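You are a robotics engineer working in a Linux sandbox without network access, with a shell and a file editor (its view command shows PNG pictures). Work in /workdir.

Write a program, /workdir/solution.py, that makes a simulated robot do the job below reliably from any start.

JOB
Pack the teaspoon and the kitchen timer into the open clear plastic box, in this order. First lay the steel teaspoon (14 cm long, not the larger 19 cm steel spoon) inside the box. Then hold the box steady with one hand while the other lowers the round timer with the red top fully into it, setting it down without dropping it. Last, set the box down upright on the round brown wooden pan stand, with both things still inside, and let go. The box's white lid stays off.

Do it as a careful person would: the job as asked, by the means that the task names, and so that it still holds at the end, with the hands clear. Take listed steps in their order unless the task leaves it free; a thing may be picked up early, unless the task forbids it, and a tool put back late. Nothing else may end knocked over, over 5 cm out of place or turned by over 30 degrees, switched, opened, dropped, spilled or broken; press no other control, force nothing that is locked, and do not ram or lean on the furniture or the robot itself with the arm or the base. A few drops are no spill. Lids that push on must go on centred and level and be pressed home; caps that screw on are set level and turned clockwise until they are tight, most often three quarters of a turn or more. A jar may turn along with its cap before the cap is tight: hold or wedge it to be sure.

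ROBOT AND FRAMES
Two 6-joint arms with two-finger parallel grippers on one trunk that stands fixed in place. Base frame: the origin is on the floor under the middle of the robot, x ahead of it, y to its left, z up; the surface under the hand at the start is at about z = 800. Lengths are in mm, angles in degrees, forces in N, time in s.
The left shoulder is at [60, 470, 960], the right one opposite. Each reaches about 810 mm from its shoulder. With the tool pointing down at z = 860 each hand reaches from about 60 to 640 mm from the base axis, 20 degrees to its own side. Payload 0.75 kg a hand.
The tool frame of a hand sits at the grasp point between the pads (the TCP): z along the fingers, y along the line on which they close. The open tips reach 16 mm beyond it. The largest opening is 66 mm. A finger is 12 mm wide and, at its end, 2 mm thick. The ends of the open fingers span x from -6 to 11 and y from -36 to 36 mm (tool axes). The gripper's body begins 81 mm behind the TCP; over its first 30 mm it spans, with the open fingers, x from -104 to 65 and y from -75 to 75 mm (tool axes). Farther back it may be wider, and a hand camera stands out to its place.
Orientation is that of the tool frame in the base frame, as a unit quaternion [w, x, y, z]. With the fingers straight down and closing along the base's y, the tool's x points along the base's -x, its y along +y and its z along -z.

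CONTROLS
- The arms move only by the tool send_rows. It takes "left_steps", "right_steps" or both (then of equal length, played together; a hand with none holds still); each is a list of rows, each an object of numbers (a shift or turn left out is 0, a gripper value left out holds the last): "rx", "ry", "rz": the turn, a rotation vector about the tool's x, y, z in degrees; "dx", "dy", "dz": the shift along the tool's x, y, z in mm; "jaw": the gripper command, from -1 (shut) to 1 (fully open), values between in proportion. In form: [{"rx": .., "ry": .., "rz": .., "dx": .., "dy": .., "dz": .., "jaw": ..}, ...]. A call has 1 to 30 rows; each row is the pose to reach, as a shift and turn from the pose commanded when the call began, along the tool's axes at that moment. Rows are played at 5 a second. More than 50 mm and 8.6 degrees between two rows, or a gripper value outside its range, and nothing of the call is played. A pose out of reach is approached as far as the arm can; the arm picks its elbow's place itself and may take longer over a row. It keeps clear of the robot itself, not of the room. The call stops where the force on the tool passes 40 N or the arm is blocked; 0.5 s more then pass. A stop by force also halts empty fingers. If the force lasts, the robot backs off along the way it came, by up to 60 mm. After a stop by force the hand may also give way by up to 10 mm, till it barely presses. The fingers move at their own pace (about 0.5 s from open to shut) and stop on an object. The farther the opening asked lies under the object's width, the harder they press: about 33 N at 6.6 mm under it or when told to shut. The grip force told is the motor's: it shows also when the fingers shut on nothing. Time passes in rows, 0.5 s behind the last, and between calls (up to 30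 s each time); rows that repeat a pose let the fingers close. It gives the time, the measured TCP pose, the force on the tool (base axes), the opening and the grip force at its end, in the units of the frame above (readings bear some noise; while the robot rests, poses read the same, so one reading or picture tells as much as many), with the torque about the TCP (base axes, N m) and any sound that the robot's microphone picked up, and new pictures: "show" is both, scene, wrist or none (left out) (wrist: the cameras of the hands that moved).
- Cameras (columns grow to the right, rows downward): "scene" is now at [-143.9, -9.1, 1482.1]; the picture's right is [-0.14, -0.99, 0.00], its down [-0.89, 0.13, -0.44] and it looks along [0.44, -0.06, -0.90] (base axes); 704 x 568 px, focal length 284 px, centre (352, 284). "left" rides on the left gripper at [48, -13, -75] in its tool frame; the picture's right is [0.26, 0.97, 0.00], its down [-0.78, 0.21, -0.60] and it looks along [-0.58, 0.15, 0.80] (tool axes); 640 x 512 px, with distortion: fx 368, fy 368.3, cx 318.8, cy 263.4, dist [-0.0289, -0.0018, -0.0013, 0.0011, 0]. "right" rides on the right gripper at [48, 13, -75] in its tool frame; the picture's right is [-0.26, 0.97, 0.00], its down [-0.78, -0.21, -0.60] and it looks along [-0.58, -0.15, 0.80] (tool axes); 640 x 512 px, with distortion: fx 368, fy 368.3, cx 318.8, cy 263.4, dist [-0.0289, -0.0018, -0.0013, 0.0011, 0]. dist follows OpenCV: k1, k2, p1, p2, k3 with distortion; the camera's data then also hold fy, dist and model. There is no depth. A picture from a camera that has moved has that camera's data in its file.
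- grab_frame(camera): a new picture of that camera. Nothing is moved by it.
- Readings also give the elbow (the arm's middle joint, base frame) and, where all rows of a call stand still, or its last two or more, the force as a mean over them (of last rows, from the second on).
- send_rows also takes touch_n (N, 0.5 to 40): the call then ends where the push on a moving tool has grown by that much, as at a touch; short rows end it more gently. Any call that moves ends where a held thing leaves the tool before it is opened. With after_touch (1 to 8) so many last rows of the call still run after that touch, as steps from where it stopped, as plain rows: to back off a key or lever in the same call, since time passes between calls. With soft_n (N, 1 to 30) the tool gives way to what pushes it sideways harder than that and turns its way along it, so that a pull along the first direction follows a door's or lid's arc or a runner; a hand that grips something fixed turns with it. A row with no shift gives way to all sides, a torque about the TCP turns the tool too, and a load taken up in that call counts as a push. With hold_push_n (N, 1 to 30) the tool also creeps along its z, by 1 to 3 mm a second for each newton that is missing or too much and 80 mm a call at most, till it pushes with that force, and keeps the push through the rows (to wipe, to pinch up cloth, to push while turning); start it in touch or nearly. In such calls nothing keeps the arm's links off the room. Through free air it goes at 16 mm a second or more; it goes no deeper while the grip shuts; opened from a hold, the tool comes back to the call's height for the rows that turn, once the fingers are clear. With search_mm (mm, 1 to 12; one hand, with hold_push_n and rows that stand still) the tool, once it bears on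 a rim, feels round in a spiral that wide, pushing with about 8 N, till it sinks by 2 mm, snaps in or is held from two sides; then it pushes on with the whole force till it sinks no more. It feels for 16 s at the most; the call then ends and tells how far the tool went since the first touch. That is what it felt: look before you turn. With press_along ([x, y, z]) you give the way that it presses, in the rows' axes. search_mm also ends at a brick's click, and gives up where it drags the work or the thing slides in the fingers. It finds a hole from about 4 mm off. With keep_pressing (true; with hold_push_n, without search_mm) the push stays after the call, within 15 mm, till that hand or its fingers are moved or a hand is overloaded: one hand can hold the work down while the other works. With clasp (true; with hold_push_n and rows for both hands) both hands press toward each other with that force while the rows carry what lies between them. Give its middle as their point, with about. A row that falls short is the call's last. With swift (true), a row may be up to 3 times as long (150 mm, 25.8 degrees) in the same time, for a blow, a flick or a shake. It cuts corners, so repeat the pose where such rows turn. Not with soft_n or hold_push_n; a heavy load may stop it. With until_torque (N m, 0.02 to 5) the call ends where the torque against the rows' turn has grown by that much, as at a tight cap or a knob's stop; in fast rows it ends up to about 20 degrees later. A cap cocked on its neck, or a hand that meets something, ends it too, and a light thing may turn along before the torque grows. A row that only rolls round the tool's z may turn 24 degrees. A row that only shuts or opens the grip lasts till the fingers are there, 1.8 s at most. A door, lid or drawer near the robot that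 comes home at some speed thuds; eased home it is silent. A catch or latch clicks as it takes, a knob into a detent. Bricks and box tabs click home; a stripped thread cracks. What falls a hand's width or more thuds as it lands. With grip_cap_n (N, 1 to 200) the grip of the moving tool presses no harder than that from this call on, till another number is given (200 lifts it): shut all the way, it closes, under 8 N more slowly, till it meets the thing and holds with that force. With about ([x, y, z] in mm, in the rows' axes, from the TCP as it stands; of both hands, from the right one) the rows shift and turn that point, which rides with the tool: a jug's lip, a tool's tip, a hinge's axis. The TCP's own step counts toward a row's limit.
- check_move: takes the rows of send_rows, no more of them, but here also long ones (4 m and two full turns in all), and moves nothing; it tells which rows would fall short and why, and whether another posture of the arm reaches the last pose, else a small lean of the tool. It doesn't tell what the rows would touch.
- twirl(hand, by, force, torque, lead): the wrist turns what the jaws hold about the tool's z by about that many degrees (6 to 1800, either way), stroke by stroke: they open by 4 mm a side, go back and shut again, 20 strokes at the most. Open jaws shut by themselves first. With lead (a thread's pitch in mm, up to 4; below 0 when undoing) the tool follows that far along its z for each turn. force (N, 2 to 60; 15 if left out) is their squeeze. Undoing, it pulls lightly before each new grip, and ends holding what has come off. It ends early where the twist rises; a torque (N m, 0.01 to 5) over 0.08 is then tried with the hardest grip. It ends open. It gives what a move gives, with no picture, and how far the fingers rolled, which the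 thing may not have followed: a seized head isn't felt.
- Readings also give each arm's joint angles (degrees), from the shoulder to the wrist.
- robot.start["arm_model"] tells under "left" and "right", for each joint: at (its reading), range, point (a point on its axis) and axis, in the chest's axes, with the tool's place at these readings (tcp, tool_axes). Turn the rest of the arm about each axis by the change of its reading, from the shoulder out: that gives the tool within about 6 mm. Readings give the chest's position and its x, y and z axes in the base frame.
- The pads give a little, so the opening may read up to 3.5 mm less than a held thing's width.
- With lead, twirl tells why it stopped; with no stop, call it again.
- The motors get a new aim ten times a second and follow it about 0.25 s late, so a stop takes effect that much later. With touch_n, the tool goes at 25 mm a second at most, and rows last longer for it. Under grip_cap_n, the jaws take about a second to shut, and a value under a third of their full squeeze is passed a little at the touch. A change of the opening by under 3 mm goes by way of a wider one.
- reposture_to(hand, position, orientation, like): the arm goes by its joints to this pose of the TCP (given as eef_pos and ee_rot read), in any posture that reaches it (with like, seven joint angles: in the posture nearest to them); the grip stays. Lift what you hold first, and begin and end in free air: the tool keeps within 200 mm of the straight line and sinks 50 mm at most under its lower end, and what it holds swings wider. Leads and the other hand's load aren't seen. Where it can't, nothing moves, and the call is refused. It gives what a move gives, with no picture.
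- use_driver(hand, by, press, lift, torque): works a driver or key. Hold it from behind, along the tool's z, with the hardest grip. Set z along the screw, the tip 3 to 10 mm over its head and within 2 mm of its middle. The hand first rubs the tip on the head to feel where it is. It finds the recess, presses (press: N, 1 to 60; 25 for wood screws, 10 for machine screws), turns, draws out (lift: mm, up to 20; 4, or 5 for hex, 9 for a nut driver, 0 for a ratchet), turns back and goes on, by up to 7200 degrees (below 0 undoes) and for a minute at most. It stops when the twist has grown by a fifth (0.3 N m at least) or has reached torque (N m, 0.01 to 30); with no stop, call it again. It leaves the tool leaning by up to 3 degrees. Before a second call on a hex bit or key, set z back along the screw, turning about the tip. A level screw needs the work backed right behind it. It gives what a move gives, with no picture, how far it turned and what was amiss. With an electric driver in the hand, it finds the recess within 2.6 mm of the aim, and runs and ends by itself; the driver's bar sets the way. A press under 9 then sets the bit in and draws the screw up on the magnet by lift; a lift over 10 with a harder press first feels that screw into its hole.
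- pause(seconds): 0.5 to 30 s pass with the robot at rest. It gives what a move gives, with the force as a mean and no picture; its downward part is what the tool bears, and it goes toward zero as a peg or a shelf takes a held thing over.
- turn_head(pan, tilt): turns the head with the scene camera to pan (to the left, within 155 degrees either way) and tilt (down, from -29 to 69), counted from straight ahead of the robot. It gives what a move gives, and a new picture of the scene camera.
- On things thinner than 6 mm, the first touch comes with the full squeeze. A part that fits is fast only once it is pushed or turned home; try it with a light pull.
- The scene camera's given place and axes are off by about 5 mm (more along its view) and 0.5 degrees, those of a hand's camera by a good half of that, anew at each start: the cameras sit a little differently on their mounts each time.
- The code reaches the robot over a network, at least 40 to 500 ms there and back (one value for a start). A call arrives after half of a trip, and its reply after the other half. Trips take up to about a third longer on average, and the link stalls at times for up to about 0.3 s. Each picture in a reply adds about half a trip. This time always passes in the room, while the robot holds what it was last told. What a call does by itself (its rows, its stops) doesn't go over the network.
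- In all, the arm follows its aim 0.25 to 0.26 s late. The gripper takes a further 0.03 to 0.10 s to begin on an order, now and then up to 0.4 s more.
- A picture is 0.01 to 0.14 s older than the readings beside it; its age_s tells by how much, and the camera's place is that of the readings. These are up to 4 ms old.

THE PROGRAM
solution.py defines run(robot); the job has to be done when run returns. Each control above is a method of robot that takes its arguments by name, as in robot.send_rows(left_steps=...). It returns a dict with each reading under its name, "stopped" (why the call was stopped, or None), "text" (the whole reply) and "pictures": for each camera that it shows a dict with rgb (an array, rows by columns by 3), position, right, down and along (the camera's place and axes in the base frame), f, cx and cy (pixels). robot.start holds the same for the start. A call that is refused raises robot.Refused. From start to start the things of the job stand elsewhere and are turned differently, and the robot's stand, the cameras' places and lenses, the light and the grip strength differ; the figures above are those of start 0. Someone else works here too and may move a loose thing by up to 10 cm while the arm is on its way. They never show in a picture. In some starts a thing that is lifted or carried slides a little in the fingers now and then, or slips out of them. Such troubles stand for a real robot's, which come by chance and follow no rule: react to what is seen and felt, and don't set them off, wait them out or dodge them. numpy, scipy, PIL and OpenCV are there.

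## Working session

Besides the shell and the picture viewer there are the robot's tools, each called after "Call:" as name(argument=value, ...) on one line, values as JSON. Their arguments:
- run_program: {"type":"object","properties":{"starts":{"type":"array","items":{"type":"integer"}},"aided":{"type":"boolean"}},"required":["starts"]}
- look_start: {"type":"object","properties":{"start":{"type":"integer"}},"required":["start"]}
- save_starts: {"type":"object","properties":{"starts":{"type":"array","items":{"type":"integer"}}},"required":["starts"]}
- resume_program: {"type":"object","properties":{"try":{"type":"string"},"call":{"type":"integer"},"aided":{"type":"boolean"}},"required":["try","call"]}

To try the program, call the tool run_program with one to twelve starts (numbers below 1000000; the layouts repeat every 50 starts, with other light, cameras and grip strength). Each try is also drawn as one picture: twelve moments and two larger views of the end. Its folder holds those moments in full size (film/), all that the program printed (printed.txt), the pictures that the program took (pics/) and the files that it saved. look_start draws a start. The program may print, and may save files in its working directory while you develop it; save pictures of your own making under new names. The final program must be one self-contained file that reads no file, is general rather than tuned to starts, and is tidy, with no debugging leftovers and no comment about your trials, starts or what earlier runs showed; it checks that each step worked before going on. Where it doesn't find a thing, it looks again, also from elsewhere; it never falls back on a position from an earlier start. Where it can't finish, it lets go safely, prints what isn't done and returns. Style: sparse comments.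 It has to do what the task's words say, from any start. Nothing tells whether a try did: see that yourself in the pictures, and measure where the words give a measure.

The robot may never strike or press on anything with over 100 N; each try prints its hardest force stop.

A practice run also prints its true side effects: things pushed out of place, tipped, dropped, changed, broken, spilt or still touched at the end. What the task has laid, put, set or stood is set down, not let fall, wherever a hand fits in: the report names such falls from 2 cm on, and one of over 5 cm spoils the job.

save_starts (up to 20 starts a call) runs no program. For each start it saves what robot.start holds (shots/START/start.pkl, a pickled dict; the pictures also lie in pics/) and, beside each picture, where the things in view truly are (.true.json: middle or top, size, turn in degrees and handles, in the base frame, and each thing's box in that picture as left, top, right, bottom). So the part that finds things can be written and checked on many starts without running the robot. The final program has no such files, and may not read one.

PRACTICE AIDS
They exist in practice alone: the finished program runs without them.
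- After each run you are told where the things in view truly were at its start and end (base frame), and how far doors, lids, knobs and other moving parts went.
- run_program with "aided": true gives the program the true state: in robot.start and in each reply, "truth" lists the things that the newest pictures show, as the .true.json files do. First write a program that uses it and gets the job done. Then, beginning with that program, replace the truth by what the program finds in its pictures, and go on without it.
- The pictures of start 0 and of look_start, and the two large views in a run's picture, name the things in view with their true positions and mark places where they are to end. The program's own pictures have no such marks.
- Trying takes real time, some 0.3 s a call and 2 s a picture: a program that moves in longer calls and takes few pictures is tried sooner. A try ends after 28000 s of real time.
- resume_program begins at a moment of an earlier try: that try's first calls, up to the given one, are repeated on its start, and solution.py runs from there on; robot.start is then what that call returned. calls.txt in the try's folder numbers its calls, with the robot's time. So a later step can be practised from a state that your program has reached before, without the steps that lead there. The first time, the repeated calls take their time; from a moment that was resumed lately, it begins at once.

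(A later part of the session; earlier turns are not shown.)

```bash
cd /workdir; cat src/a_see.py
```

```text
"""Pack the teaspoon and the kitchen timer into the clear box and set the box on the pan stand.

Lengths are in mm, angles in degrees; poses are 4 x 4 matrices in the base frame.
"""
from collections import namedtuple

import cv2
import numpy as np
from numpy.linalg import inv, norm
from scipy.ndimage import map_coordinates
from scipy.spatial.transform import Rotation

COUNTER = 800.0
BOX_HALF = np.array([81.0, 45.0])
BOX_HEIGHT = 61.0
BOX_FLOOR = 4.0
TIMER_RADIUS = 31.0
TIMER_HEIGHT = 61.0
STAND_RADIUS = 72.0
STAND_HEIGHT = 13.0
TIPS = np.array([4.0, 0.0, 15.7])


# ---------------------------------------------------------------- geometry

def shift(x=0.0, y=0.0, z=0.0):
    pose = np.eye(4)
    pose[:3, 3] = x, y, z
    return pose


def turn(x=0.0, y=0.0, z=0.0):
    pose = np.eye(4)
    pose[:3, :3] = Rotation.from_rotvec([x, y, z], degrees=True).as_matrix()
    return pose


def standing(x, y, yaw=0.0, z=COUNTER):
    return shift(x, y, z) @ turn(z=yaw)


def apply(pose, points):
    return np.asarray(points, float) @ pose[:3, :3].T + pose[:3, 3]


def rotvec(pose):
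    return Rotation.from_matrix(pose[:3, :3]).as_rotvec(degrees=True)


def nudged(pose, twist):
    """The pose shifted by twist[:3] and turned about its own origin by twist[3:], in base axes."""
    place = pose[:3, 3]
    return shift(*(place + twist[:3])) @ turn(*twist[3:]) @ shift(*-place) @ pose


def twist_to(start, goal):
    return np.r_[goal[:3, 3] - start[:3, 3], rotvec(goal @ inv(start))]


def xy(pose):
    return pose[:2, 3].copy()


def yaw_of(pose):
    return np.degrees(np.arctan2(pose[1, 0], pose[0, 0]))


def tilt_of(pose):
    return np.degrees(np.arccos(np.clip(pose[2, 2], -1, 1)))


def wrap(angle, period=360.0):
    return (angle + period / 2) % period - period / 2


def unit(vectors):
    return vectors / np.maximum(norm(vectors, axis=-1, keepdims=True), 1e-9)


def grid(xs, ys):
    return np.stack(np.meshgrid(xs, ys, indexing="ij"), -1).reshape(-1, 2).astype(float)


def at_height(places, z):
    return np.concatenate([places, np.full(places.shape[:-1] + (1,), float(z))], -1)


def ring(half_x, half_y, radius, z):
    """A rounded rectangle, anticlockwise from above."""
    arcs = []
    for quarter, signs in enumerate(((1, 1), (-1, 1), (-1, -1), (1, -1))):
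        angles = np.radians(90 * quarter + np.linspace(0, 90, 16))
        corner = np.multiply(signs, (half_x - radius, half_y - radius))
        arcs.append(corner + radius * np.c_[np.cos(angles), np.sin(angles)])
    return at_height(np.vstack(arcs), z)


def circle(radius, z):
    return ring(radius, radius, radius, z)


def block(xs, ys, zs):
    return np.array([(x, y, z) for x in xs for y in ys for z in zs], float)


def resample(loop, count):
    """Evenly spaced points on a closed polyline, and the tangents there."""
    steps = np.roll(loop, -1, 0) - loop
    lengths = norm(steps, axis=1)
    ends = np.cumsum(lengths)
    along = (np.arange(count) + 0.5) * ends[-1] / count
    k = np.searchsorted(ends, along)
    return loop[k] + steps[k] * (1 - (ends[k] - along) / lengths[k])[:, None], unit(steps[k])


def silhouette(points, eye):
    """The points that bound a convex solid as seen from eye, anticlockwise."""
    back = unit(eye - points.mean(0))
    across = unit(np.cross(back, np.eye(3)[np.argmin(abs(back))]))
    rays = (points - eye) @ np.c_[across, np.cross(back, across), -back]
    flat = (1000 * rays[:, :2] / rays[:, 2:]).astype(np.float32)
    return points[cv2.convexHull(flat, returnPoints=False)[:, 0]]


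# ---------------------------------------------------------------- the things' shapes
# An outline runs with the side that is stronger in the shape's picture layer on its left.

class Shape:
    def __init__(self, name, layer, outline, solid):
        self.name, self.layer, self.outline, self.solid = name, layer, outline, solid


LAYERS = {"light": (0.3, 0.4, 0.3), "steel": (-0.3, 1.3, 0), "red": (1, -0.5, -0.5), "brown": (2.5, 0.5, -2.2)}

BOX_SOLID = np.vstack([ring(*BOX_HALF, 25.5, BOX_HEIGHT), ring(*BOX_HALF, 25.5, BOX_HEIGHT - 1), ring(71, 35, 20, 0)])
BOX_MOUTH = ring(76, 40, 20.5, BOX_HEIGHT)
TIMER_TOP = np.vstack([circle(r, z) for r, z in ((31, 49.7), (31, 51), (28, 57.3), (20, TIMER_HEIGHT))])
TIMER_SOLID = np.vstack([TIMER_TOP, circle(TIMER_RADIUS, 0)])
STAND_FACE = circle(STAND_RADIUS - 1, STAND_HEIGHT)
SPOON_SIDE = np.array([
    (-70, 2.5, 4), (-68, 4, 3.5), (-65, 4.7, 3), (-50, 4.6, 1.7), (-35, 4.2, 1.5), (-20, 3.6, 3.5),
    (-5, 2.8, 6.5), (10, 2.1, 10), (20, 2.3, 12.5), (24, 3.1, 13), (28.5, 8.4, 13), (34.5, 12.2, 12.5),
    (42, 14.4, 11.5), (50, 14.3, 11.2), (58, 12.2, 11.5), (64, 9.2, 12), (68, 6, 12.5), (70, 3, 12.8)])
SPOON_EDGE = np.vstack([SPOON_SIDE * (1, -1, 1), SPOON_SIDE[::-1]])
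SPOON_POINTS, SPOON_TANGENTS = resample(SPOON_EDGE, 80)
SPOON_SPINE = SPOON_POINTS * (0.97, 0.4, 1)
SPOON_SURROUND = SPOON_POINTS + 11 * np.cross(SPOON_TANGENTS, (0, 0, 1))
FINGER_EDGES = np.array([
    [(14.9, 14.8, -14), (9, 1.8, 15.7)], [(8, 0, 15.7), (0, 0, 15.7)], [(-1, 0, 15.7), (-18.7, 4.8, -34)]])
FINGER_PARTS = (
    np.array([(9, 0, 16), (9, 2, 16), (-1, 0, 16), (-24, 6, -48), (-24, 26, -48), (20, 26, -40), (18, 5, -30)]),
    np.array([(x, y, z) for y in (4, 28) for x, z in ((24, -42), (29, -52), (10, -35), (0, -60))]))
HAND_PARTS = (block((-19, 19), (-75, 75), (-105, -81)), block((-20, 65), (-30, 30), (-96, -65)),
              block((-104, 32), (-30, 30), (-140, -98)), block((-32, 32), (-32, 32), (-240, -140)))


def box_outline(eye, count):
    outer = resample(silhouette(BOX_SOLID, eye), count)
    points, tangents = resample(BOX_MOUTH[::-1], count // 2)
    facing = np.einsum("ij,ij->i", np.cross(tangents, (0, 0, 1)), eye - points) > -15
    return np.vstack([outer[0], points[facing]]), np.vstack([outer[1], tangents[facing]])


def spoon_outline(eye, count):
    return resample(SPOON_EDGE if eye[2] > 0 else SPOON_EDGE[::-1], count)


def timer_outline(eye, count):
    return resample(silhouette(TIMER_TOP, eye), count)


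def stand_outline(eye, count):
    return resample(STAND_FACE, count)


BOX = Shape("box", "light", box_outline, BOX_SOLID)
SPOON = Shape("teaspoon", "steel", spoon_outline, SPOON_EDGE)
TIMER = Shape("timer", "red", timer_outline, TIMER_SOLID)
STAND = Shape("pan stand", "brown", stand_outline, STAND_FACE)


# ---------------------------------------------------------------- seeing

class View:
    """A picture with its camera's model."""

    def __init__(self, picture):
        self.rgb = np.asarray(picture["rgb"], np.float32)
        self.focal = np.array([picture["f"], picture.get("fy", picture["f"])])
        self.centre = np.array([picture["cx"], picture["cy"]])
        self.dist = np.asarray(picture.get("dist", np.zeros(5)), float)
        self.pose = shift(*picture["position"])
        axes = np.c_[picture["right"], picture["down"], picture["along"]]
        self.pose[:3, :3] = Rotation.from_matrix(axes).as_matrix()
        self.clear = np.zeros(self.rgb.shape[:2], np.uint8)
        self.clear[4:-4, 4:-4] = 1
        self.layers = {}

    def project(self, points, pose=None):
        local = apply(inv(self.pose if pose is None else pose), points)
        x, y = np.moveaxis(local[..., :2] / np.maximum(local[..., 2:], 1.0), -1, 0)
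        k1, k2, p1, p2, k3 = self.dist
        r2 = np.minimum(x * x + y * y, 2.0)
        gain = 1 + r2 * (k1 + r2 * (k2 + r2 * k3)) + 2 * (p1 * y + p2 * x).clip(-0.05, 0.05)
        return np.stack([x * gain + p2 * r2, y * gain + p1 * r2], -1) * self.focal + self.centre

    def ground(self, pixel, z):
        ray = self.pose[:3, :3] @ np.r_[(pixel - self.centre) / self.focal, 1]
        return (self.pose[:3, 3] + ray * (z - self.pose[2, 3]) / ray[2])[:2]

    def scale(self, pose):
        """Pixels to the millimetre at a thing."""
        return self.focal[0] / max(apply(inv(self.pose) @ pose, (0, 0, 25))[2], 60.0)

    def hide(self, solid, margin=7):
        hull = cv2.convexHull(self.project(solid).clip(-2e4, 2e4).round().astype(np.int32))
        cv2.fillConvexPoly(self.clear, hull, 0)
        cv2.polylines(self.clear, [hull], True, 0, 2 * margin)

    def layer(self, kind, blur):
        key = kind, round(blur, 1)
        if key not in self.layers:
            self.layers[key] = np.maximum(cv2.GaussianBlur(self.rgb @ np.float32(LAYERS[kind]), (0, 0), key[1]), 0)
        return self.layers[key]

    def trace(self, points, tangents, pose=None):
        """Pixels of outline points, and the normals there toward the weaker side."""
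        pixels = self.project(points, pose)
        along = unit(self.project(points + 0.05 * tangents, pose) - pixels)
        return pixels, np.stack([-along[..., 1], along[..., 0]], -1)


def nearest(image, pixels):
    index = (pixels + 0.5).astype(np.int32)
    return image[index[..., 1].clip(0, image.shape[0] - 1), index[..., 0].clip(0, image.shape[1] - 1)]


def sample(image, pixels):
    return map_coordinates(image, [pixels[..., 1], pixels[..., 0]], order=1, mode="nearest")


def contrast(inside, outside):
    return (inside - outside) / ((inside + outside) / 2 + 20)


def outline_at(shape, pose, camera, count):
    points, tangents = shape.outline(apply(inv(pose), camera[:3, 3]), count)
    return apply(pose, points), tangents @ pose[:3, :3].T


def find_edges(image, pixels, normals, reach, least=0.05):
    """For each pixel, how far along its normal the image steps down, and whether it does at all."""
    offsets = np.arange(-reach - 0.25, reach + 0.3, 0.25)
    line = pixels[:, None] + normals[:, None] * offsets[:, None]
    inside, outside = sample(image, line - normals[:, None]), sample(image, line + normals[:, None])
    step, strength = inside - outside, contrast(inside, outside)[:, 1:-1]
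    peak = (step[:, 1:-1] >= step[:, :-2]) & (step[:, 1:-1] >= step[:, 2:]) & (strength > least)
    merit = peak * np.sqrt(abs(strength)) * np.exp(-0.5 * (offsets[1:-1] / reach) ** 2)
    return offsets[1:-1][merit.argmax(1)], peak.any(1)


def search(view, shape, poses, shifts, step):
    """For each pose, its best shift by how well the outline then lies on the picture's edges; best first."""
    ranked = []
    for pose in poses:
        gap = max(1.2, round(0.7 * step * view.scale(poses[0])))
        image = view.layer(shape.layer, max(0.7, gap / 2.5))
        points, tangents = outline_at(shape, pose, view.pose, 72)
        normals = view.trace(points, tangents)[1] * gap
        pixels = view.project(points + shifts[:, None])
        inward = 0.2 if shape is SPOON else 1.0
        merit = contrast(nearest(image, pixels - inward * normals), nearest(image, pixels + (2 - inward) * normals))
        seen = nearest(view.clear, pixels + normals) & nearest(view.clear, pixels - normals)
        scores = (np.tanh(merit / 0.25) * seen).sum(1) / (seen.sum(1) + 0.2 * len(points))
        ranked.append((scores.max(), shift(*shifts[scores.argmax()]) @ pose))
    return sorted(ranked, key=lambda entry: -entry[0])


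def firmness(tangents, weights):
    """How well a part of an outline fixes the thing's place in the weakest direction; 1 for all of it."""
    level = tangents[:, :2]
    return np.linalg.eigvalsh(level.T @ (level * weights[:, None]))[0] / np.linalg.eigvalsh(level.T @ level)[0]


Fit = namedtuple("Fit", "pose match seen firm twists cov")
ON_COUNTER = (30, 30, 0.3, 0.1, 0.1, 20)
NEARLY_LEVEL = (30, 30, 1.5, 1.0, 1.0, 20)
ANY_WAY = (30, 30, 8, 6, 6, 20)


def doubt(spread, camera=(0.001,) * 6):
    """The covariance of a thing's twist and the camera's."""
    return np.diag(np.square(np.r_[spread, camera]))


def fit(view, shape, guess, cov, reach, count=220):
    """Lay a shape's outline on the picture's edges. The thing and the camera give way as far as cov lets them."""
    prior, state = inv(cov), np.zeros(12)
    scale = view.scale(guess)
    tolerance = max(1.0, 0.7 * scale)
    image = view.layer(shape.layer, np.clip(0.6 * scale, 0.6, 1.4) + 0.6 * (shape is STAND))
    for share in (1, 1, 0.7, 0.7, 0.5, 0.5, 0.3, 0.3, 0, 0, 0):
        window = max(share * reach * scale, 1.8 * tolerance)
        pose, camera = nudged(guess, state[:6]), nudged(view.pose, state[6:])
        points, tangents = outline_at(shape, pose, camera, count)
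        pixels, normals = view.trace(points, tangents, camera)
        error, found = find_edges(image, pixels, normals, window)
        seen = (nearest(view.clear, pixels) & nearest(view.clear, pixels + normals * (error * found)[:, None])) > 0
        slope = np.stack([((view.project(points + 0.1 * axis, camera) - pixels) * normals).sum(1) * 10
                          for axis in np.eye(3)], 1)
        jacobian = np.c_[slope, np.radians(np.cross(points - pose[:3, 3], slope)),
                         -slope, -np.radians(np.cross(points - camera[:3, 3], slope))]
        weight = (seen & found) / (1 + (2.5 * error / window) ** 2) / (0.9 * window) ** 2
        information = jacobian.T @ (jacobian * weight[:, None]) + prior
        state += np.linalg.solve(information, jacobian.T @ (weight * error) - prior @ state)
    matched = (seen & found & (abs(error) <= tolerance))[:count]
    seen, tangents = seen[:count], tangents[:count]
    return Fit(nudged(guess, state[:6]), matched.sum() / max(seen.sum(), 20), firmness(tangents, seen),
               firmness(tangents, matched), state, inv(information))


def locate(view, shape, guess, within, turn_within=0.0, cov=doubt(ON_COUNTER)):
    """The best fit of a shape near a guessed pose."""
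    step = 3.0 if shape is SPOON else 4.0
    span = step * np.arange(-(within // step), within // step + 1)
    turns = 4.0 * np.arange(-(turn_within // 4), turn_within // 4 + 1)
    poses = [nudged(guess, np.r_[0, 0, 0, 0, 0, angle]) for angle in turns]
    ranked = search(view, shape, poses, at_height(grid(span, span), 0), step)
    fits = [fit(view, shape, pose, cov, 1.5 * step) for _, pose in ranked[:3]]
    return max(fits, key=lambda result: result.match + 0.5 * result.firm)


# ---------------------------------------------------------------- finding things in the head camera's picture

WORK_AREA = (170, 660), (-520, 520)


def scan(view, shape, likely, yaws, step, bonus=lambda pose: 0.0):
    """Fits of a shape at the most promising of the places that likely() admits, best first."""
    places = grid(*(np.arange(low, high, step) for low, high in WORK_AREA))
    places = places[likely(places)]
    tiles = (places / 100).round() * 100
    ranked = []
    for tile in np.unique(tiles, axis=0):
        shifts = at_height(places[(tiles == tile).all(1)] - tile, 0)
        ranked += search(view, shape, [standing(*tile, yaw) for yaw in yaws], shifts, step)[:4]
    ranked.sort(key=lambda entry: -entry[0] - bonus(entry[1]))
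    fits = [(score, fit(view, shape, pose, doubt(ON_COUNTER), 1.5 * step)) for score, pose in ranked[:10]]
    fits.sort(key=lambda entry: -entry[0] - entry[1].match - bonus(entry[1].pose))
    return [result for _, result in fits]


def level_at(view, kind, points, blur=1.0):
    return sample(view.layer(kind, blur), view.project(points))


def counter_level(view):
    return np.median(level_at(view, "light", at_height(grid(range(280, 480, 10), range(-400, 400, 10)), COUNTER)))


def disc(radius):
    return cv2.getStructuringElement(cv2.MORPH_ELLIPSE, (2 * radius + 1, 2 * radius + 1))


def find_box(view):
    dark = counter_level(view)
    body = cv2.erode(view.layer("light", 1.0), disc(2))

    def likely(places):
        return nearest(body, view.project(at_height(places, COUNTER + 35))) > 1.2 * dark + 5

    for result in scan(view, BOX, likely, range(0, 180, 10), 6.0):
        wall = np.median(level_at(view, "light", apply(result.pose, ring(62, 27, 15, 45))))
        if result.match > 0.55 and 1.2 * dark < wall < 3.2 * dark + 45:
            return result
    return None


def find_spoon(view, ruled_out=()):
    steel = view.layer("steel", 0.8)
    ground = cv2.medianBlur(steel.clip(0, 255).astype(np.uint8), 21).astype(np.float32)
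    glint = np.tanh(contrast(steel, ground) / 0.35)
    ridge = cv2.dilate(glint, disc(1))
    busy = np.maximum(abs(glint), (2 * contrast(steel, counter_level(view)) - 0.7).clip(0, 1))

    def likely(places):
        return nearest(ridge, view.project(at_height(places, COUNTER + 8))) > 0.35

    def stands_out(pose):
        """High where steel fills the outline and the counter round it, also past its ends, is bare."""
        inside = sample(glint, view.project(apply(pose, SPOON_SPINE))).mean()
        return 2 * (inside - 2 * sample(busy, view.project(apply(pose, SPOON_SURROUND))).mean())

    for result in scan(view, SPOON, likely, range(0, 360, 6), 3.5, stands_out):
        fresh = all(norm(xy(result.pose) - place) > 40 for place in ruled_out)
        if fresh and result.match > 0.55 and stands_out(result.pose) > 0.2:
            return result
    return None


def red_patches(view):
    """Middle pixel and area of each bright red patch, largest first."""
    red = view.layer("red", 0.8)
    mask = ((red > 45) & (red > 0.85 * view.layer("light", 0.8))).astype(np.uint8)
    _, _, stats, middles = cv2.connectedComponentsWithStats(mask)
    return sorted(zip(middles[1:], stats[1:, cv2.CC_STAT_AREA]), key=lambda patch: -patch[1])


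def in_work_area(place):
    return all(low < value < high for value, (low, high) in zip(place, WORK_AREA))


def find_timer(view):
    for middle, area in red_patches(view)[:8]:
        guess = standing(*view.ground(middle, COUNTER + 55))
        if in_work_area(xy(guess)) and 900 < area / view.scale(guess) ** 2 < 5000:
            result = locate(view, TIMER, guess, 12)
            if result.match > 0.6:
                return result
    return None


def find_stand(view):
    brown = view.layer("brown", 4.0)
    dark = counter_level(view)
    typical = np.median(sample(brown, view.project(at_height(grid(range(280, 480, 20), range(-400, 400, 20)), COUNTER))))

    def likely(places):
        return nearest(brown, view.project(at_height(places, COUNTER + STAND_HEIGHT))) > typical + 6

    for result in scan(view, STAND, likely, [0], 6.0):
        face = level_at(view, "light", apply(result.pose, np.vstack([circle(r, STAND_HEIGHT) for r in (20, 40, 58)])))
        low, middle, high = np.percentile(face, (25, 50, 75))
        if result.match > 0.55 and middle < 2.2 * dark + 15 and high - low < 0.35 * middle:
            return result
    return None


def find_counter_edge(view):
    """The x at which the dark counter begins, behind the reddish floor and cupboard fronts."""
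    xs = np.arange(170, 340, 2.0)
    points = at_height(grid(xs, np.arange(-250, 250, 5)), COUNTER)
    warmth = level_at(view, "red", points) / (level_at(view, "light", points) + 20)
    warmth = np.median(warmth.reshape(len(xs), -1), axis=1)
    return xs[np.flatnonzero(warmth >= (warmth.max() + warmth[-15:].mean()) / 2)[-1]] + 15


def spoon_in(view, box):
    """The spoon's pose in the box's frame, from its reflections against the even plastic; None if it is not there."""
    light, blur = view.layer("light", 0.8), max(1.2 * view.scale(box), 0.8)
    mean = cv2.GaussianBlur(light, (0, 0), blur)
    rough = np.tanh(np.sqrt(abs(cv2.GaussianBlur(light * light, (0, 0), blur) - mean * mean)) / (mean + 20) / 0.12)

    def roughness(points):
        pixels = view.project(points)
        clear = nearest(view.clear, pixels)
        return (nearest(rough, pixels) * clear).sum() / max(clear.sum(), 20)

    def merit(rest):
        return roughness(apply(box @ rest, SPOON_POINTS * (0.98, 0.8, 1))) - roughness(apply(box @ rest, SPOON_SURROUND))

    best = max((standing(0, aside, end + askew, BOX_FLOOR) for aside in range(-18, 19, 3)
                for end in (0, 180) for askew in range(-18, 19, 3)), key=merit)
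    return best if merit(best) > 0.25 else None
```

```bash
cd /workdir; cat dev/rec.py dev/ed.py dev/build.sh dev/tplan.py dev/tscene.py; ls runs | tail -20; ls runs/014_start7 | head -50
```

```text
import pickle as _pk, time as _tm, traceback as _tb
_LOG=[]; _FITS=[]; _TXT=open('log.txt','w'); _TRUTH={}
def dbg(*a):
    with np.printoptions(suppress=True,precision=1,linewidth=200): print(*a,file=_TXT,flush=True)
def _note(r):
    for t in r.get('truth') or []: _TRUTH[t['name']]=t
def tpose(n): t=_TRUTH[n]; return standing(*t['centre'][:2],t['yaw'])
class _Rec:
    def __init__(s,r): s._r=r; s.start=r.start; s.Refused=r.Refused; _note(r.start)
    def __getattr__(s,n):
        def f(**k):
            r=getattr(s._r,n)(**k); _LOG.append((n,k,r)); _note(r)
            ex=[l for l in r['text'].split('\n') if l!='taken' and not l.startswith(('left_','right_','chest','head pan','time','left joints allow','right joints allow'))]
            if ex or r.get('stopped'): dbg('  #%d'%len(_LOG),n,r.get('stopped'),ex)
            return r
        return f
_run=run
def run(robot):
    try: _run(_Rec(robot))
    except Exception: dbg(_tb.format_exc()); raise
    finally: _pk.dump((robot.start,_LOG),open('log.pkl','wb')); _pk.dump(_FITS,open('fits.pkl','wb')); _TXT.flush()
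_locate=locate; _NV=[0]
def snap(view,name,marks=()):
    im=(255*(view.rgb[...,::-1]/255)**.8).astype(np.uint8).copy()
    cv2.drawContours(im,cv2.findContours(view.clear,cv2.RETR_LIST,cv2.CHAIN_APPROX_SIMPLE)[0],-1,(140,60,0),1)
    for P,c in marks:
        for p in P: cv2.circle(im,tuple(p.clip(-99,9999).round().astype(int).tolist()),1,c,-1)
    _NV[0]+=1; cv2.imwrite('v%03d_%d_%s.jpg'%(_NV[0],len(_LOG),name.replace(' ','')),im)
def _show(view,shape,guess,r):
    cam=nudged(view.pose,r.twists[6:])
    snap(view,shape.name,[(view.project(outline_at(shape,guess,view.pose,50)[0]),(0,200,255)),(view.project(outline_at(shape,r.pose,cam,120)[0],cam),(0,255,0))])
    dbg('  v%03d #%d %s m%.2f s%.2f f%.2f'%(_NV[0],len(_LOG),shape.name,r.match,r.seen,r.firm),'d',twist_to(guess,r.pose),*(['cam',r.twists[6:]] if abs(r.twists[6:]).max()>.01 else []))
    _FITS.append((_NV[0],len(_LOG),shape.name,view.pose.copy(),np.packbits(view.clear),guess,tuple(r)))
    return r
def locate(view,shape,guess,*a,**k): return _show(view,shape,guess,_locate(view,shape,guess,*a,**k))
_fit=fit
def fit(view,shape,guess,*a,**k):
    import sys; r=_fit(view,shape,guess,*a,**k)
    return r if sys._getframe(1).f_code.co_name in ('<listcomp>','locate','scan') else _show(view,shape,guess,r)
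def tru(tag=''):
    o='TRUTH #%d %s'%(len(_LOG),tag)
    for n in ('food box','teaspoon','kitchen timer'):
        t=_TRUTH.get(n)
        if t: o+=' | %s %s y%d t%d'%(n[-5:],[int(v) for v in t['centre']],t['yaw'],t['tilt'])
    dbg(o,_TRUTH.get('dial',{}).get('now',''))

def _wrap(cls,name,after=None,before=None):
    f=getattr(cls,name)
    def g(s,*a,**k):
        if before: before(s,*a,**k)
        r=f(s,*a,**k)
        if after: after(s,*a,**k)
        return r
    setattr(cls,name,g)
_wrap(Arm,'move',lambda s,g,*a,**k: dbg('  #%d %s move to'%(len(_LOG),s.side[0]),apply(g,TIPS).round(),'err',s.tips-apply(g,TIPS),'P' if k.get('pressing') else ''))
_wrap(Arm,'trim',lambda s,g,*a,**k: dbg('  #%d trim err'%len(_LOG),(s.tips-apply(g,TIPS))[:2]))
_wrap(Arm,'set_opening',lambda s,*a: tru('%s jaw %s w %.1f'%(s.side[0],a[-1],s.width)),lambda s,*a: tru('   before'))
_wrap(Setback,'__init__',lambda s,*a: (dbg('SETBACK',*a),tru()))
for _n in [n for n in vars(Job) if n.startswith(('take_','lay_','shift_','lower_','deliver','survey','let_','put_','look_','stand_'))]:
    _wrap(Job,_n,None,lambda s,*a,_n=_n,**k: dbg('==',_n,'#%d'%len(_LOG),*[x.side for x in a if isinstance(x,Arm)]))
_wrap(Job,'survey',lambda s,*a,**k: (dbg('  places',*['%s %s %d'%(k.name,p[:3,3].round(),yaw_of(p)) for k,p in s.places.items()],'edge',s.edge),tru()))
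class Ed:
    def __init__(s,f): s.f='/workdir/src/'+f+'.py'; s.s=open(s.f).read()
    def rep(s,a,b,n=1):
        assert s.s.count(a)==n,(a,s.s.count(a)); s.s=s.s.replace(a,b); s.save()
    def span(s,name):
        import re
        m=re.search(r'^( *)def %s\('%name,s.s,re.M); ind=m.group(1); i=m.start()
        n=re.search(r'\n\n+(?= {0,%d}\S)'%len(ind),s.s[i:]); return i,(i+n.start() if n else len(s.s.rstrip('\n')))
    def fn(s,name,text):
        i,j=s.span(name); s.s=s.s[:i]+text.strip('\n')+s.s[j:]; s.save()
    def after(s,name,text):
        i,j=s.span(name); t=text.strip('\n'); s.s=s.s[:j]+('\n\n' if t[0]==' ' else '\n\n\n')+t+s.s[j:]; s.save()
    def drop(s,name):
        i,j=s.span(name); s.s=s.s[:i].rstrip('\n')+s.s[j:]; s.save()
    def save(s): open(s.f,'w').write(s.s)
cd /workdir; cat src/a_see.py src/b_arm.py src/c_job.py dev/rec.py > solution.py; python3 -c "exec(open('/workdir/src/a_see.py').read()+open('/workdir/src/b_arm.py').read()+open('/workdir/src/c_job.py').read())"
import sys,time; sys.path.insert(0,'/workdir/dev')
for f in ('a_see','b_arm','c_job'): exec(open('/workdir/src/%s.py'%f).read())
import geo
class Rb: pass
for n in range(40):
    r=Rb(); r.start=geo.start(n); t=geo.truth(n); t=t if isinstance(t,dict) else {x['name']:x for x in t}
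    j=Job(r); j.edge=find_counter_edge(View(r.start['pictures']['scene'])); t0=time.time()
    for sh,nm in ((BOX,'food box'),(SPOON,'teaspoon'),(TIMER,'kitchen timer'),(STAND,'wooden pan stand')): j.note(sh,standing(*t[nm]['centre'][:2],t[nm]['yaw']))
    o=[]
    def stage():
        m=next(j.box_moves(),None)
        if m is None: o.append('NOROOM'); return
        o.append('stage %s (%d,%d,%d)'%(m[0].side[0],*xy(m[2]),yaw_of(m[2]))); j.places[BOX]=m[2]
    if not j.spoon_plan(j.places[BOX],20): stage()
    p=j.spoon_plan(j.places[BOX],20); o.append('spoon %s %d'%(p[0].side[0],p[1]) if p else 'NOSPOON'); j.packed.add(SPOON)
    if not j.ready_for_timer(j.places[BOX],22): stage()
    print(n,int(j.edge),*o,'%.1fs'%(time.time()-t0),end=' | ' if n%2==0 else '\n')
import sys,time; sys.path[:0]=['dev','src']
from geo import truth,start
from a_see import *
np.set_printoptions(suppress=True,linewidth=200,precision=1)
for s in (map(int,sys.argv[1:]) if sys.argv[1:] else range(40)):
    v=View(start(s)['pictures']['scene']);T=truth(s);o='%2d'%s;t=time.time()
    for n,f,per in (('food box',find_box,180),('teaspoon',find_spoon,360),('kitchen timer',find_timer,1),('wooden pan stand',find_stand,1)):
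        r=f(v)
        o+=' |      NONE        ' if r is None else ' |%4.0f%4.0f%5.0f %.2f'%(*(xy(r.pose)-T[n]['centre'][:2]),wrap(yaw_of(r.pose)-T[n]['yaw'],per),r.match)
    print(o,'edge',find_counter_edge(v),'%.1fs'%(time.time()-t))
005_start9
006_start4
007_start4
008_start4
009_start4
010_start4
011_start3
012_start4
013_start0
013_start1
013_start2
013_start3
013_start5
013_start6
014_start10
014_start11
014_start12
014_start7
014_start8
014_start9
calls.txt
film
film.png
fits.pkl
log.pkl
log.txt
pics
printed.txt
solution.py
v001_8_timer.jpg
v002_10_box.jpg
v003_12_box.jpg
v004_14_timer.jpg
v005_16_box.jpg
v006_18_box.jpg
v007_38_timer.jpg
v008_40_teaspoon.jpg
v009_43_teaspoon.jpg
v010_49_teaspoon.jpg
v011_52_box.jpg
v012_53_teaspoon.jpg
v013_55_teaspoon.jpg
v014_55_box.jpg
v015_65_teaspoon.jpg
v016_70_box.jpg
v017_72_timer.jpg
v018_74_box.jpg
v019_76_box.jpg
v020_86_box.jpg
v021_88_timer.jpg
v022_90_timer.jpg
v023_93_timer.jpg
v024_100_timer.jpg
v025_100_box.jpg
v026_114_box.jpg
v027_114_panstand.jpg
```

```bash
cd /workdir; for s in 7 11 8; do echo START $s; grep -nE "==|SETBACK|TRUTH" runs/014_start$s/log.txt | cut -c1-200 | head -60; done
```

```text
START 7
5:== survey #7
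8:TRUTH #8  | d box [382, -133, 830] y-119 t0 | spoon [470, 97, 807] y87 t0 | timer [354, -279, 817] y177 t0 0.0
9:== shift_box #8
10:== take_box #8 right
15:SETBACK the box is not where it was
16:TRUTH #12  | d box [428, -154, 830] y-118 t0 | spoon [470, 97, 807] y87 t0 | timer [354, -279, 817] y177 t0 0.0
17:== survey #12
21:TRUTH #14  | d box [428, -154, 830] y-118 t0 | spoon [470, 97, 807] y87 t0 | timer [354, -279, 817] y177 t0 0.0
22:== shift_box #14
23:== take_box #14 right
28:TRUTH #18    before | d box [428, -154, 830] y-118 t0 | spoon [470, 97, 807] y87 t0 | timer [354, -279, 817] y177 t0 0.0
29:TRUTH #19 r jaw 26 w 26.0 | d box [428, -154, 830] y-118 t0 | spoon [470, 97, 807] y87 t0 | timer [354, -279, 817] y177 t0 0.0
32:TRUTH #22    before | d box [428, -154, 830] y-118 t0 | spoon [470, 97, 807] y87 t0 | timer [354, -279, 817] y177 t0 0.0
33:TRUTH #28 r jaw 0 w 3.0 | d box [428, -154, 830] y-118 t0 | spoon [470, 97, 807] y87 t0 | timer [354, -279, 817] y177 t0 0.0
37:TRUTH #31    before | d box [326, -18, 831] y-96 t0 | spoon [470, 97, 807] y87 t0 | timer [354, -279, 817] y177 t0 0.0
38:TRUTH #35 r jaw 24 w 24.1 | d box [326, -18, 830] y-96 t0 | spoon [470, 97, 807] y87 t0 | timer [354, -279, 817] y177 t0 0.0
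40:== survey #36
44:TRUTH #38  | d box [326, -18, 830] y-96 t0 | spoon [470, 97, 807] y87 t0 | timer [354, -279, 817] y177 t0 0.0
45:== take_spoon #38 left
54:TRUTH #46    before | d box [326, -18, 830] y-96 t0 | spoon [470, 97, 807] y87 t0 | timer [354, -279, 817] y177 t0 0.0
55:TRUTH #47 l jaw 0 w 4.6 | d box [326, -18, 830] y-96 t0 | spoon [471, 97, 807] y88 t4 | timer [354, -279, 817] y177 t0 0.0
58:== lay_spoon #49 left
72:TRUTH #65    before | d box [326, -18, 830] y-96 t0 | spoon [324, -19, 815] y75 t2 | timer [354, -279, 817] y177 t0 0.0
73:TRUTH #66 l jaw 13 w 13.4 | d box [324, -19, 830] y-97 t0 | spoon [323, -19, 811] y74 t5 | timer [354, -279, 817] y177 t0 0.0
75:TRUTH #67    before | d box [324, -19, 830] y-97 t0 | spoon [323, -19, 811] y74 t5 | timer [354, -279, 817] y177 t0 0.0
76:TRUTH #68 l jaw 66.0 w 66.0 | d box [324, -19, 830] y-97 t0 | spoon [323, -19, 811] y74 t5 | timer [354, -279, 817] y177 t0 0.0
79:== survey #70
83:TRUTH #72  | d box [324, -19, 830] y-97 t0 | spoon [323, -19, 811] y74 t5 | timer [354, -279, 817] y177 t0 0.0
84:== take_box #72 left
89:TRUTH #76    before | d box [324, -19, 830] y-97 t0 | spoon [323, -19, 811] y74 t5 | timer [354, -279, 817] y177 t0 0.0
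90:TRUTH #77 l jaw 26 w 26.0 | d box [324, -19, 830] y-97 t0 | spoon [323, -19, 811] y74 t5 | timer [354, -279, 817] y177 t0 0.0
93:TRUTH #78    before | d box [324, -19, 830] y-97 t0 | spoon [323, -19, 811] y74 t5 | timer [354, -279, 817] y177 t0 0.0
94:TRUTH #84 l jaw 0 w 5.0 | d box [323, -18, 830] y-96 t0 | spoon [322, -19, 811] y74 t0 | timer [354, -279, 817] y177 t0 0.0
95:== lower_timer #84
98:== take_timer #86
108:TRUTH #94    before | d box [323, -19, 830] y-96 t0 | spoon [322, -19, 811] y74 t0 | timer [354, -279, 817] y177 t0 0.0
109:TRUTH #95 r jaw 0 w 61.3 | d box [323, -19, 830] y-96 t0 | spoon [322, -19, 811] y74 t0 | timer [354, -279, 817] y177 t0 -0.0
121:TRUTH #104    before | d box [323, -19, 830] y-97 t0 | spoon [322, -18, 811] y74 t3 | timer [321, -42, 832] y170 t1 0.2
122:TRUTH #106 r jaw 66.0 w 66.0 | d box [323, -19, 830] y-97 t0 | spoon [323, -18, 811] y74 t5 | timer [321, -40, 829] y170 t11 0.3
126:== deliver #109
133:TRUTH #116    before | d box [330, 309, 844] y-97 t1 | spoon [330, 310, 825] y74 t5 | timer [330, 286, 842] y173 t13 -0.0
134:TRUTH #120 l jaw 24 w 24.5 | d box [330, 309, 843] y-97 t0 | spoon [330, 310, 824] y73 t6 | timer [330, 285, 841] y173 t13 -0.0
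START 11
5:== survey #7
8:TRUTH #8  | d box [352, -74, 830] y-32 t0 | spoon [402, 66, 807] y-1 t0 | timer [340, -297, 817] y151 t0 0.0
9:== shift_box #8
10:== take_box #8 right
15:SETBACK the box is not where it was
16:TRUTH #13  | d box [316, 11, 830] y-30 t0 | spoon [402, 66, 807] y-1 t0 | timer [340, -297, 817] y151 t0 0.0
17:== survey #13
21:TRUTH #16  | d box [316, 11, 830] y-30 t0 | spoon [402, 66, 807] y-1 t0 | timer [340, -297, 817] y151 t0 0.0
22:== take_spoon #16 left
30:TRUTH #25    before | d box [315, 10, 830] y-30 t0 | spoon [402, 66, 807] y-1 t0 | timer [340, -297, 817] y151 t0 0.0
31:TRUTH #26 l jaw 0 w 4.3 | d box [315, 10, 830] y-30 t0 | spoon [402, 67, 807] y-2 t7 | timer [340, -297, 817] y151 t0 0.0
34:== lay_spoon #28 left
48:TRUTH #39    before | d box [315, 10, 830] y-30 t0 | spoon [313, 8, 812] y139 t1 | timer [340, -297, 817] y151 t0 0.0
49:TRUTH #40 l jaw 13 w 13.5 | d box [316, 12, 830] y-30 t0 | spoon [314, 9, 811] y140 t0 | timer [340, -297, 817] y151 t0 0.0
51:TRUTH #41    before | d box [316, 12, 830] y-30 t0 | spoon [314, 9, 811] y140 t0 | timer [340, -297, 817] y151 t0 0.0
52:TRUTH #42 l jaw 66.0 w 65.7 | d box [316, 12, 830] y-30 t0 | spoon [314, 9, 811] y140 t0 | timer [340, -297, 817] y151 t0 0.0
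55:== survey #44
59:TRUTH #46  | d box [316, 12, 830] y-30 t0 | spoon [314, 9, 811] y140 t0 | timer [340, -297, 817] y151 t0 0.0
60:== shift_box #46
61:== take_box #46 right
66:TRUTH #51    before | d box [316, 12, 830] y-30 t0 | spoon [314, 9, 811] y140 t0 | timer [340, -297, 817] y151 t0 0.0
67:TRUTH #52 r jaw 26 w 26.1 | d box [316, 12, 830] y-30 t0 | spoon [314, 9, 811] y140 t0 | timer [340, -297, 817] y151 t0 0.0
70:TRUTH #53    before | d box [316, 12, 830] y-30 t0 | spoon [314, 9, 811] y140 t0 | timer [340, -297, 817] y151 t0 0.0
71:TRUTH #59 r jaw 0 w 3.0 | d box [315, 9, 830] y-31 t0 | spoon [312, 6, 811] y139 t0 | timer [340, -297, 817] y151 t0 0.0
75:TRUTH #62    before | d box [319, -11, 831] y-96 t1 | spoon [316, -9, 812] y74 t1 | timer [340, -297, 817] y151 t0 0.0
76:TRUTH #66 r jaw 24 w 24.4 | d box [319, -11, 830] y-96 t0 | spoon [316, -9, 811] y74 t0 | timer [340, -297, 817] y151 t0 0.0
78:== survey #67
82:TRUTH #69  | d box [319, -11, 830] y-96 t0 | spoon [316, -9, 811] y74 t0 | timer [340, -297, 817] y151 t0 0.0
83:== take_box #69 left
88:TRUTH #73    before | d box [319, -11, 830] y-96 t0 | spoon [316, -9, 811] y74 t0 | timer [340, -297, 817] y151 t0 0.0
89:TRUTH #74 l jaw 26 w 25.7 | d box [319, -11, 830] y-96 t0 | spoon [316, -9, 811] y74 t0 | timer [340, -297, 817] y151 t0 0.0
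92:TRUTH #75    before | d box [319, -11, 830] y-96 t0 | spoon [316, -9, 811] y74 t0 | timer [340, -297, 817] y151 t0 0.0
93:TRUTH #81 l jaw 0 w 4.6 | d box [319, -11, 830] y-96 t0 | spoon [316, -10, 811] y74 t0 | timer [340, -297, 817] y151 t0 0.0
94:== lower_timer #81
97:== take_timer #83
107:TRUTH #92    before | d box [319, -11, 830] y-96 t0 | spoon [315, -10, 811] y74 t0 | timer [340, -297, 817] y151 t0 0.0
108:TRUTH #93 r jaw 0 w 61.1 | d box [319, -11, 830] y-96 t0 | spoon [315, -10, 811] y74 t0 | timer [340, -297, 817] y151 t0 0.0
120:TRUTH #104    before | d box [319, -11, 830] y-96 t0 | spoon [316, -10, 811] y74 t3 | timer [318, -34, 833] y145 t1 0.2
121:TRUTH #106 r jaw 66.0 w 66.0 | d box [319, -11, 830] y-96 t0 | spoon [316, -10, 811] y74 t4 | timer [317, -32, 829] y147 t11 0.4
125:== deliver #109
131:TRUTH #114    before | d box [297, 207, 845] y-96 t1 | spoon [294, 208, 825] y74 t5 | timer [297, 184, 842] y148 t15 0.2
132:TRUTH #118 l jaw 24 w 23.8 | d box [297, 207, 843] y-95 t0 | spoon [294, 208, 824] y75 t5 | timer [297, 184, 841] y149 t15 0.2
START 8
5:== survey #7
8:TRUTH #8  | d box [391, -39, 830] y-120 t0 | spoon [420, 90, 807] y0 t0 | timer [314, -268, 817] y-149 t0 0.0
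9:== shift_box #8
10:== take_box #8 right
15:TRUTH #12    before | d box [391, -39, 830] y-120 t0 | spoon [420, 90, 807] y0 t0 | timer [314, -268, 817] y-149 t0 0.0
16:TRUTH #13 r jaw 26 w 26.1 | d box [391, -39, 830] y-120 t0 | spoon [420, 90, 807] y0 t0 | timer [314, -268, 817] y-149 t0 0.0
19:TRUTH #16    before | d box [391, -39, 830] y-120 t0 | spoon [420, 90, 807] y0 t0 | timer [314, -268, 817] y-149 t0 0.0
20:TRUTH #22 r jaw 0 w 2.7 | d box [389, -39, 830] y-119 t0 | spoon [420, 90, 807] y0 t0 | timer [314, -268, 817] y-149 t0 0.0
24:TRUTH #25    before | d box [334, -53, 832] y-94 t1 | spoon [420, 90, 807] y0 t0 | timer [314, -268, 817] y-149 t0 0.0
25:TRUTH #29 r jaw 24 w 23.8 | d box [335, -54, 830] y-94 t0 | spoon [420, 90, 807] y0 t0 | timer [314, -268, 817] y-149 t0 0.0
27:== survey #30
31:TRUTH #32  | d box [335, -54, 830] y-94 t0 | spoon [420, 90, 807] y0 t0 | timer [314, -268, 817] y-149 t0 0.0
32:== take_spoon #32 left
40:TRUTH #41    before | d box [335, -54, 830] y-94 t0 | spoon [420, 90, 807] y0 t0 | timer [314, -268, 817] y-149 t0 0.0
41:TRUTH #42 l jaw 0 w 4.7 | d box [335, -54, 830] y-94 t0 | spoon [420, 88, 807] y1 t8 | timer [314, -268, 817] y-149 t0 0.0
44:== lay_spoon #44 left
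58:TRUTH #57    before | d box [335, -54, 830] y-94 t0 | spoon [332, -54, 817] y77 t2 | timer [314, -268, 817] y-149 t0 0.0
59:TRUTH #58 l jaw 13 w 12.5 | d box [332, -54, 830] y-95 t0 | spoon [330, -54, 811] y76 t5 | timer [314, -268, 817] y-149 t0 0.0
61:TRUTH #59    before | d box [332, -54, 830] y-95 t0 | spoon [330, -54, 811] y76 t5 | timer [314, -268, 817] y-149 t0 0.0
62:TRUTH #60 l jaw 66.0 w 65.9 | d box [332, -54, 830] y-95 t0 | spoon [330, -54, 811] y76 t5 | timer [314, -268, 817] y-149 t0 0.0
65:== survey #62
69:TRUTH #64  | d box [332, -54, 830] y-95 t0 | spoon [330, -54, 811] y76 t5 | timer [314, -268, 817] y-149 t0 0.0
70:== take_box #64 left
75:TRUTH #68    before | d box [332, -54, 830] y-95 t0 | spoon [330, -54, 811] y76 t5 | timer [314, -268, 817] y-149 t0 0.0
76:TRUTH #69 l jaw 26 w 26.1 | d box [332, -54, 830] y-95 t0 | spoon [330, -54, 811] y76 t5 | timer [314, -268, 817] y-149 t0 0.0
79:TRUTH #70    before | d box [332, -54, 830] y-95 t0 | spoon [330, -54, 811] y76 t5 | timer [314, -268, 817] y-149 t0 0.0
80:TRUTH #76 l jaw 0 w 5.9 | d box [329, -54, 830] y-94 t0 | spoon [327, -54, 811] y76 t0 | timer [314, -268, 817] y-149 t0 0.0
81:== lower_timer #76
84:== take_timer #78
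89:SETBACK the timer is not where it was
90:TRUTH #82  | d box [329, -54, 830] y-94 t0 | spoon [327, -54, 811] y76 t0 | timer [343, -330, 817] y-150 t0 0.0
```

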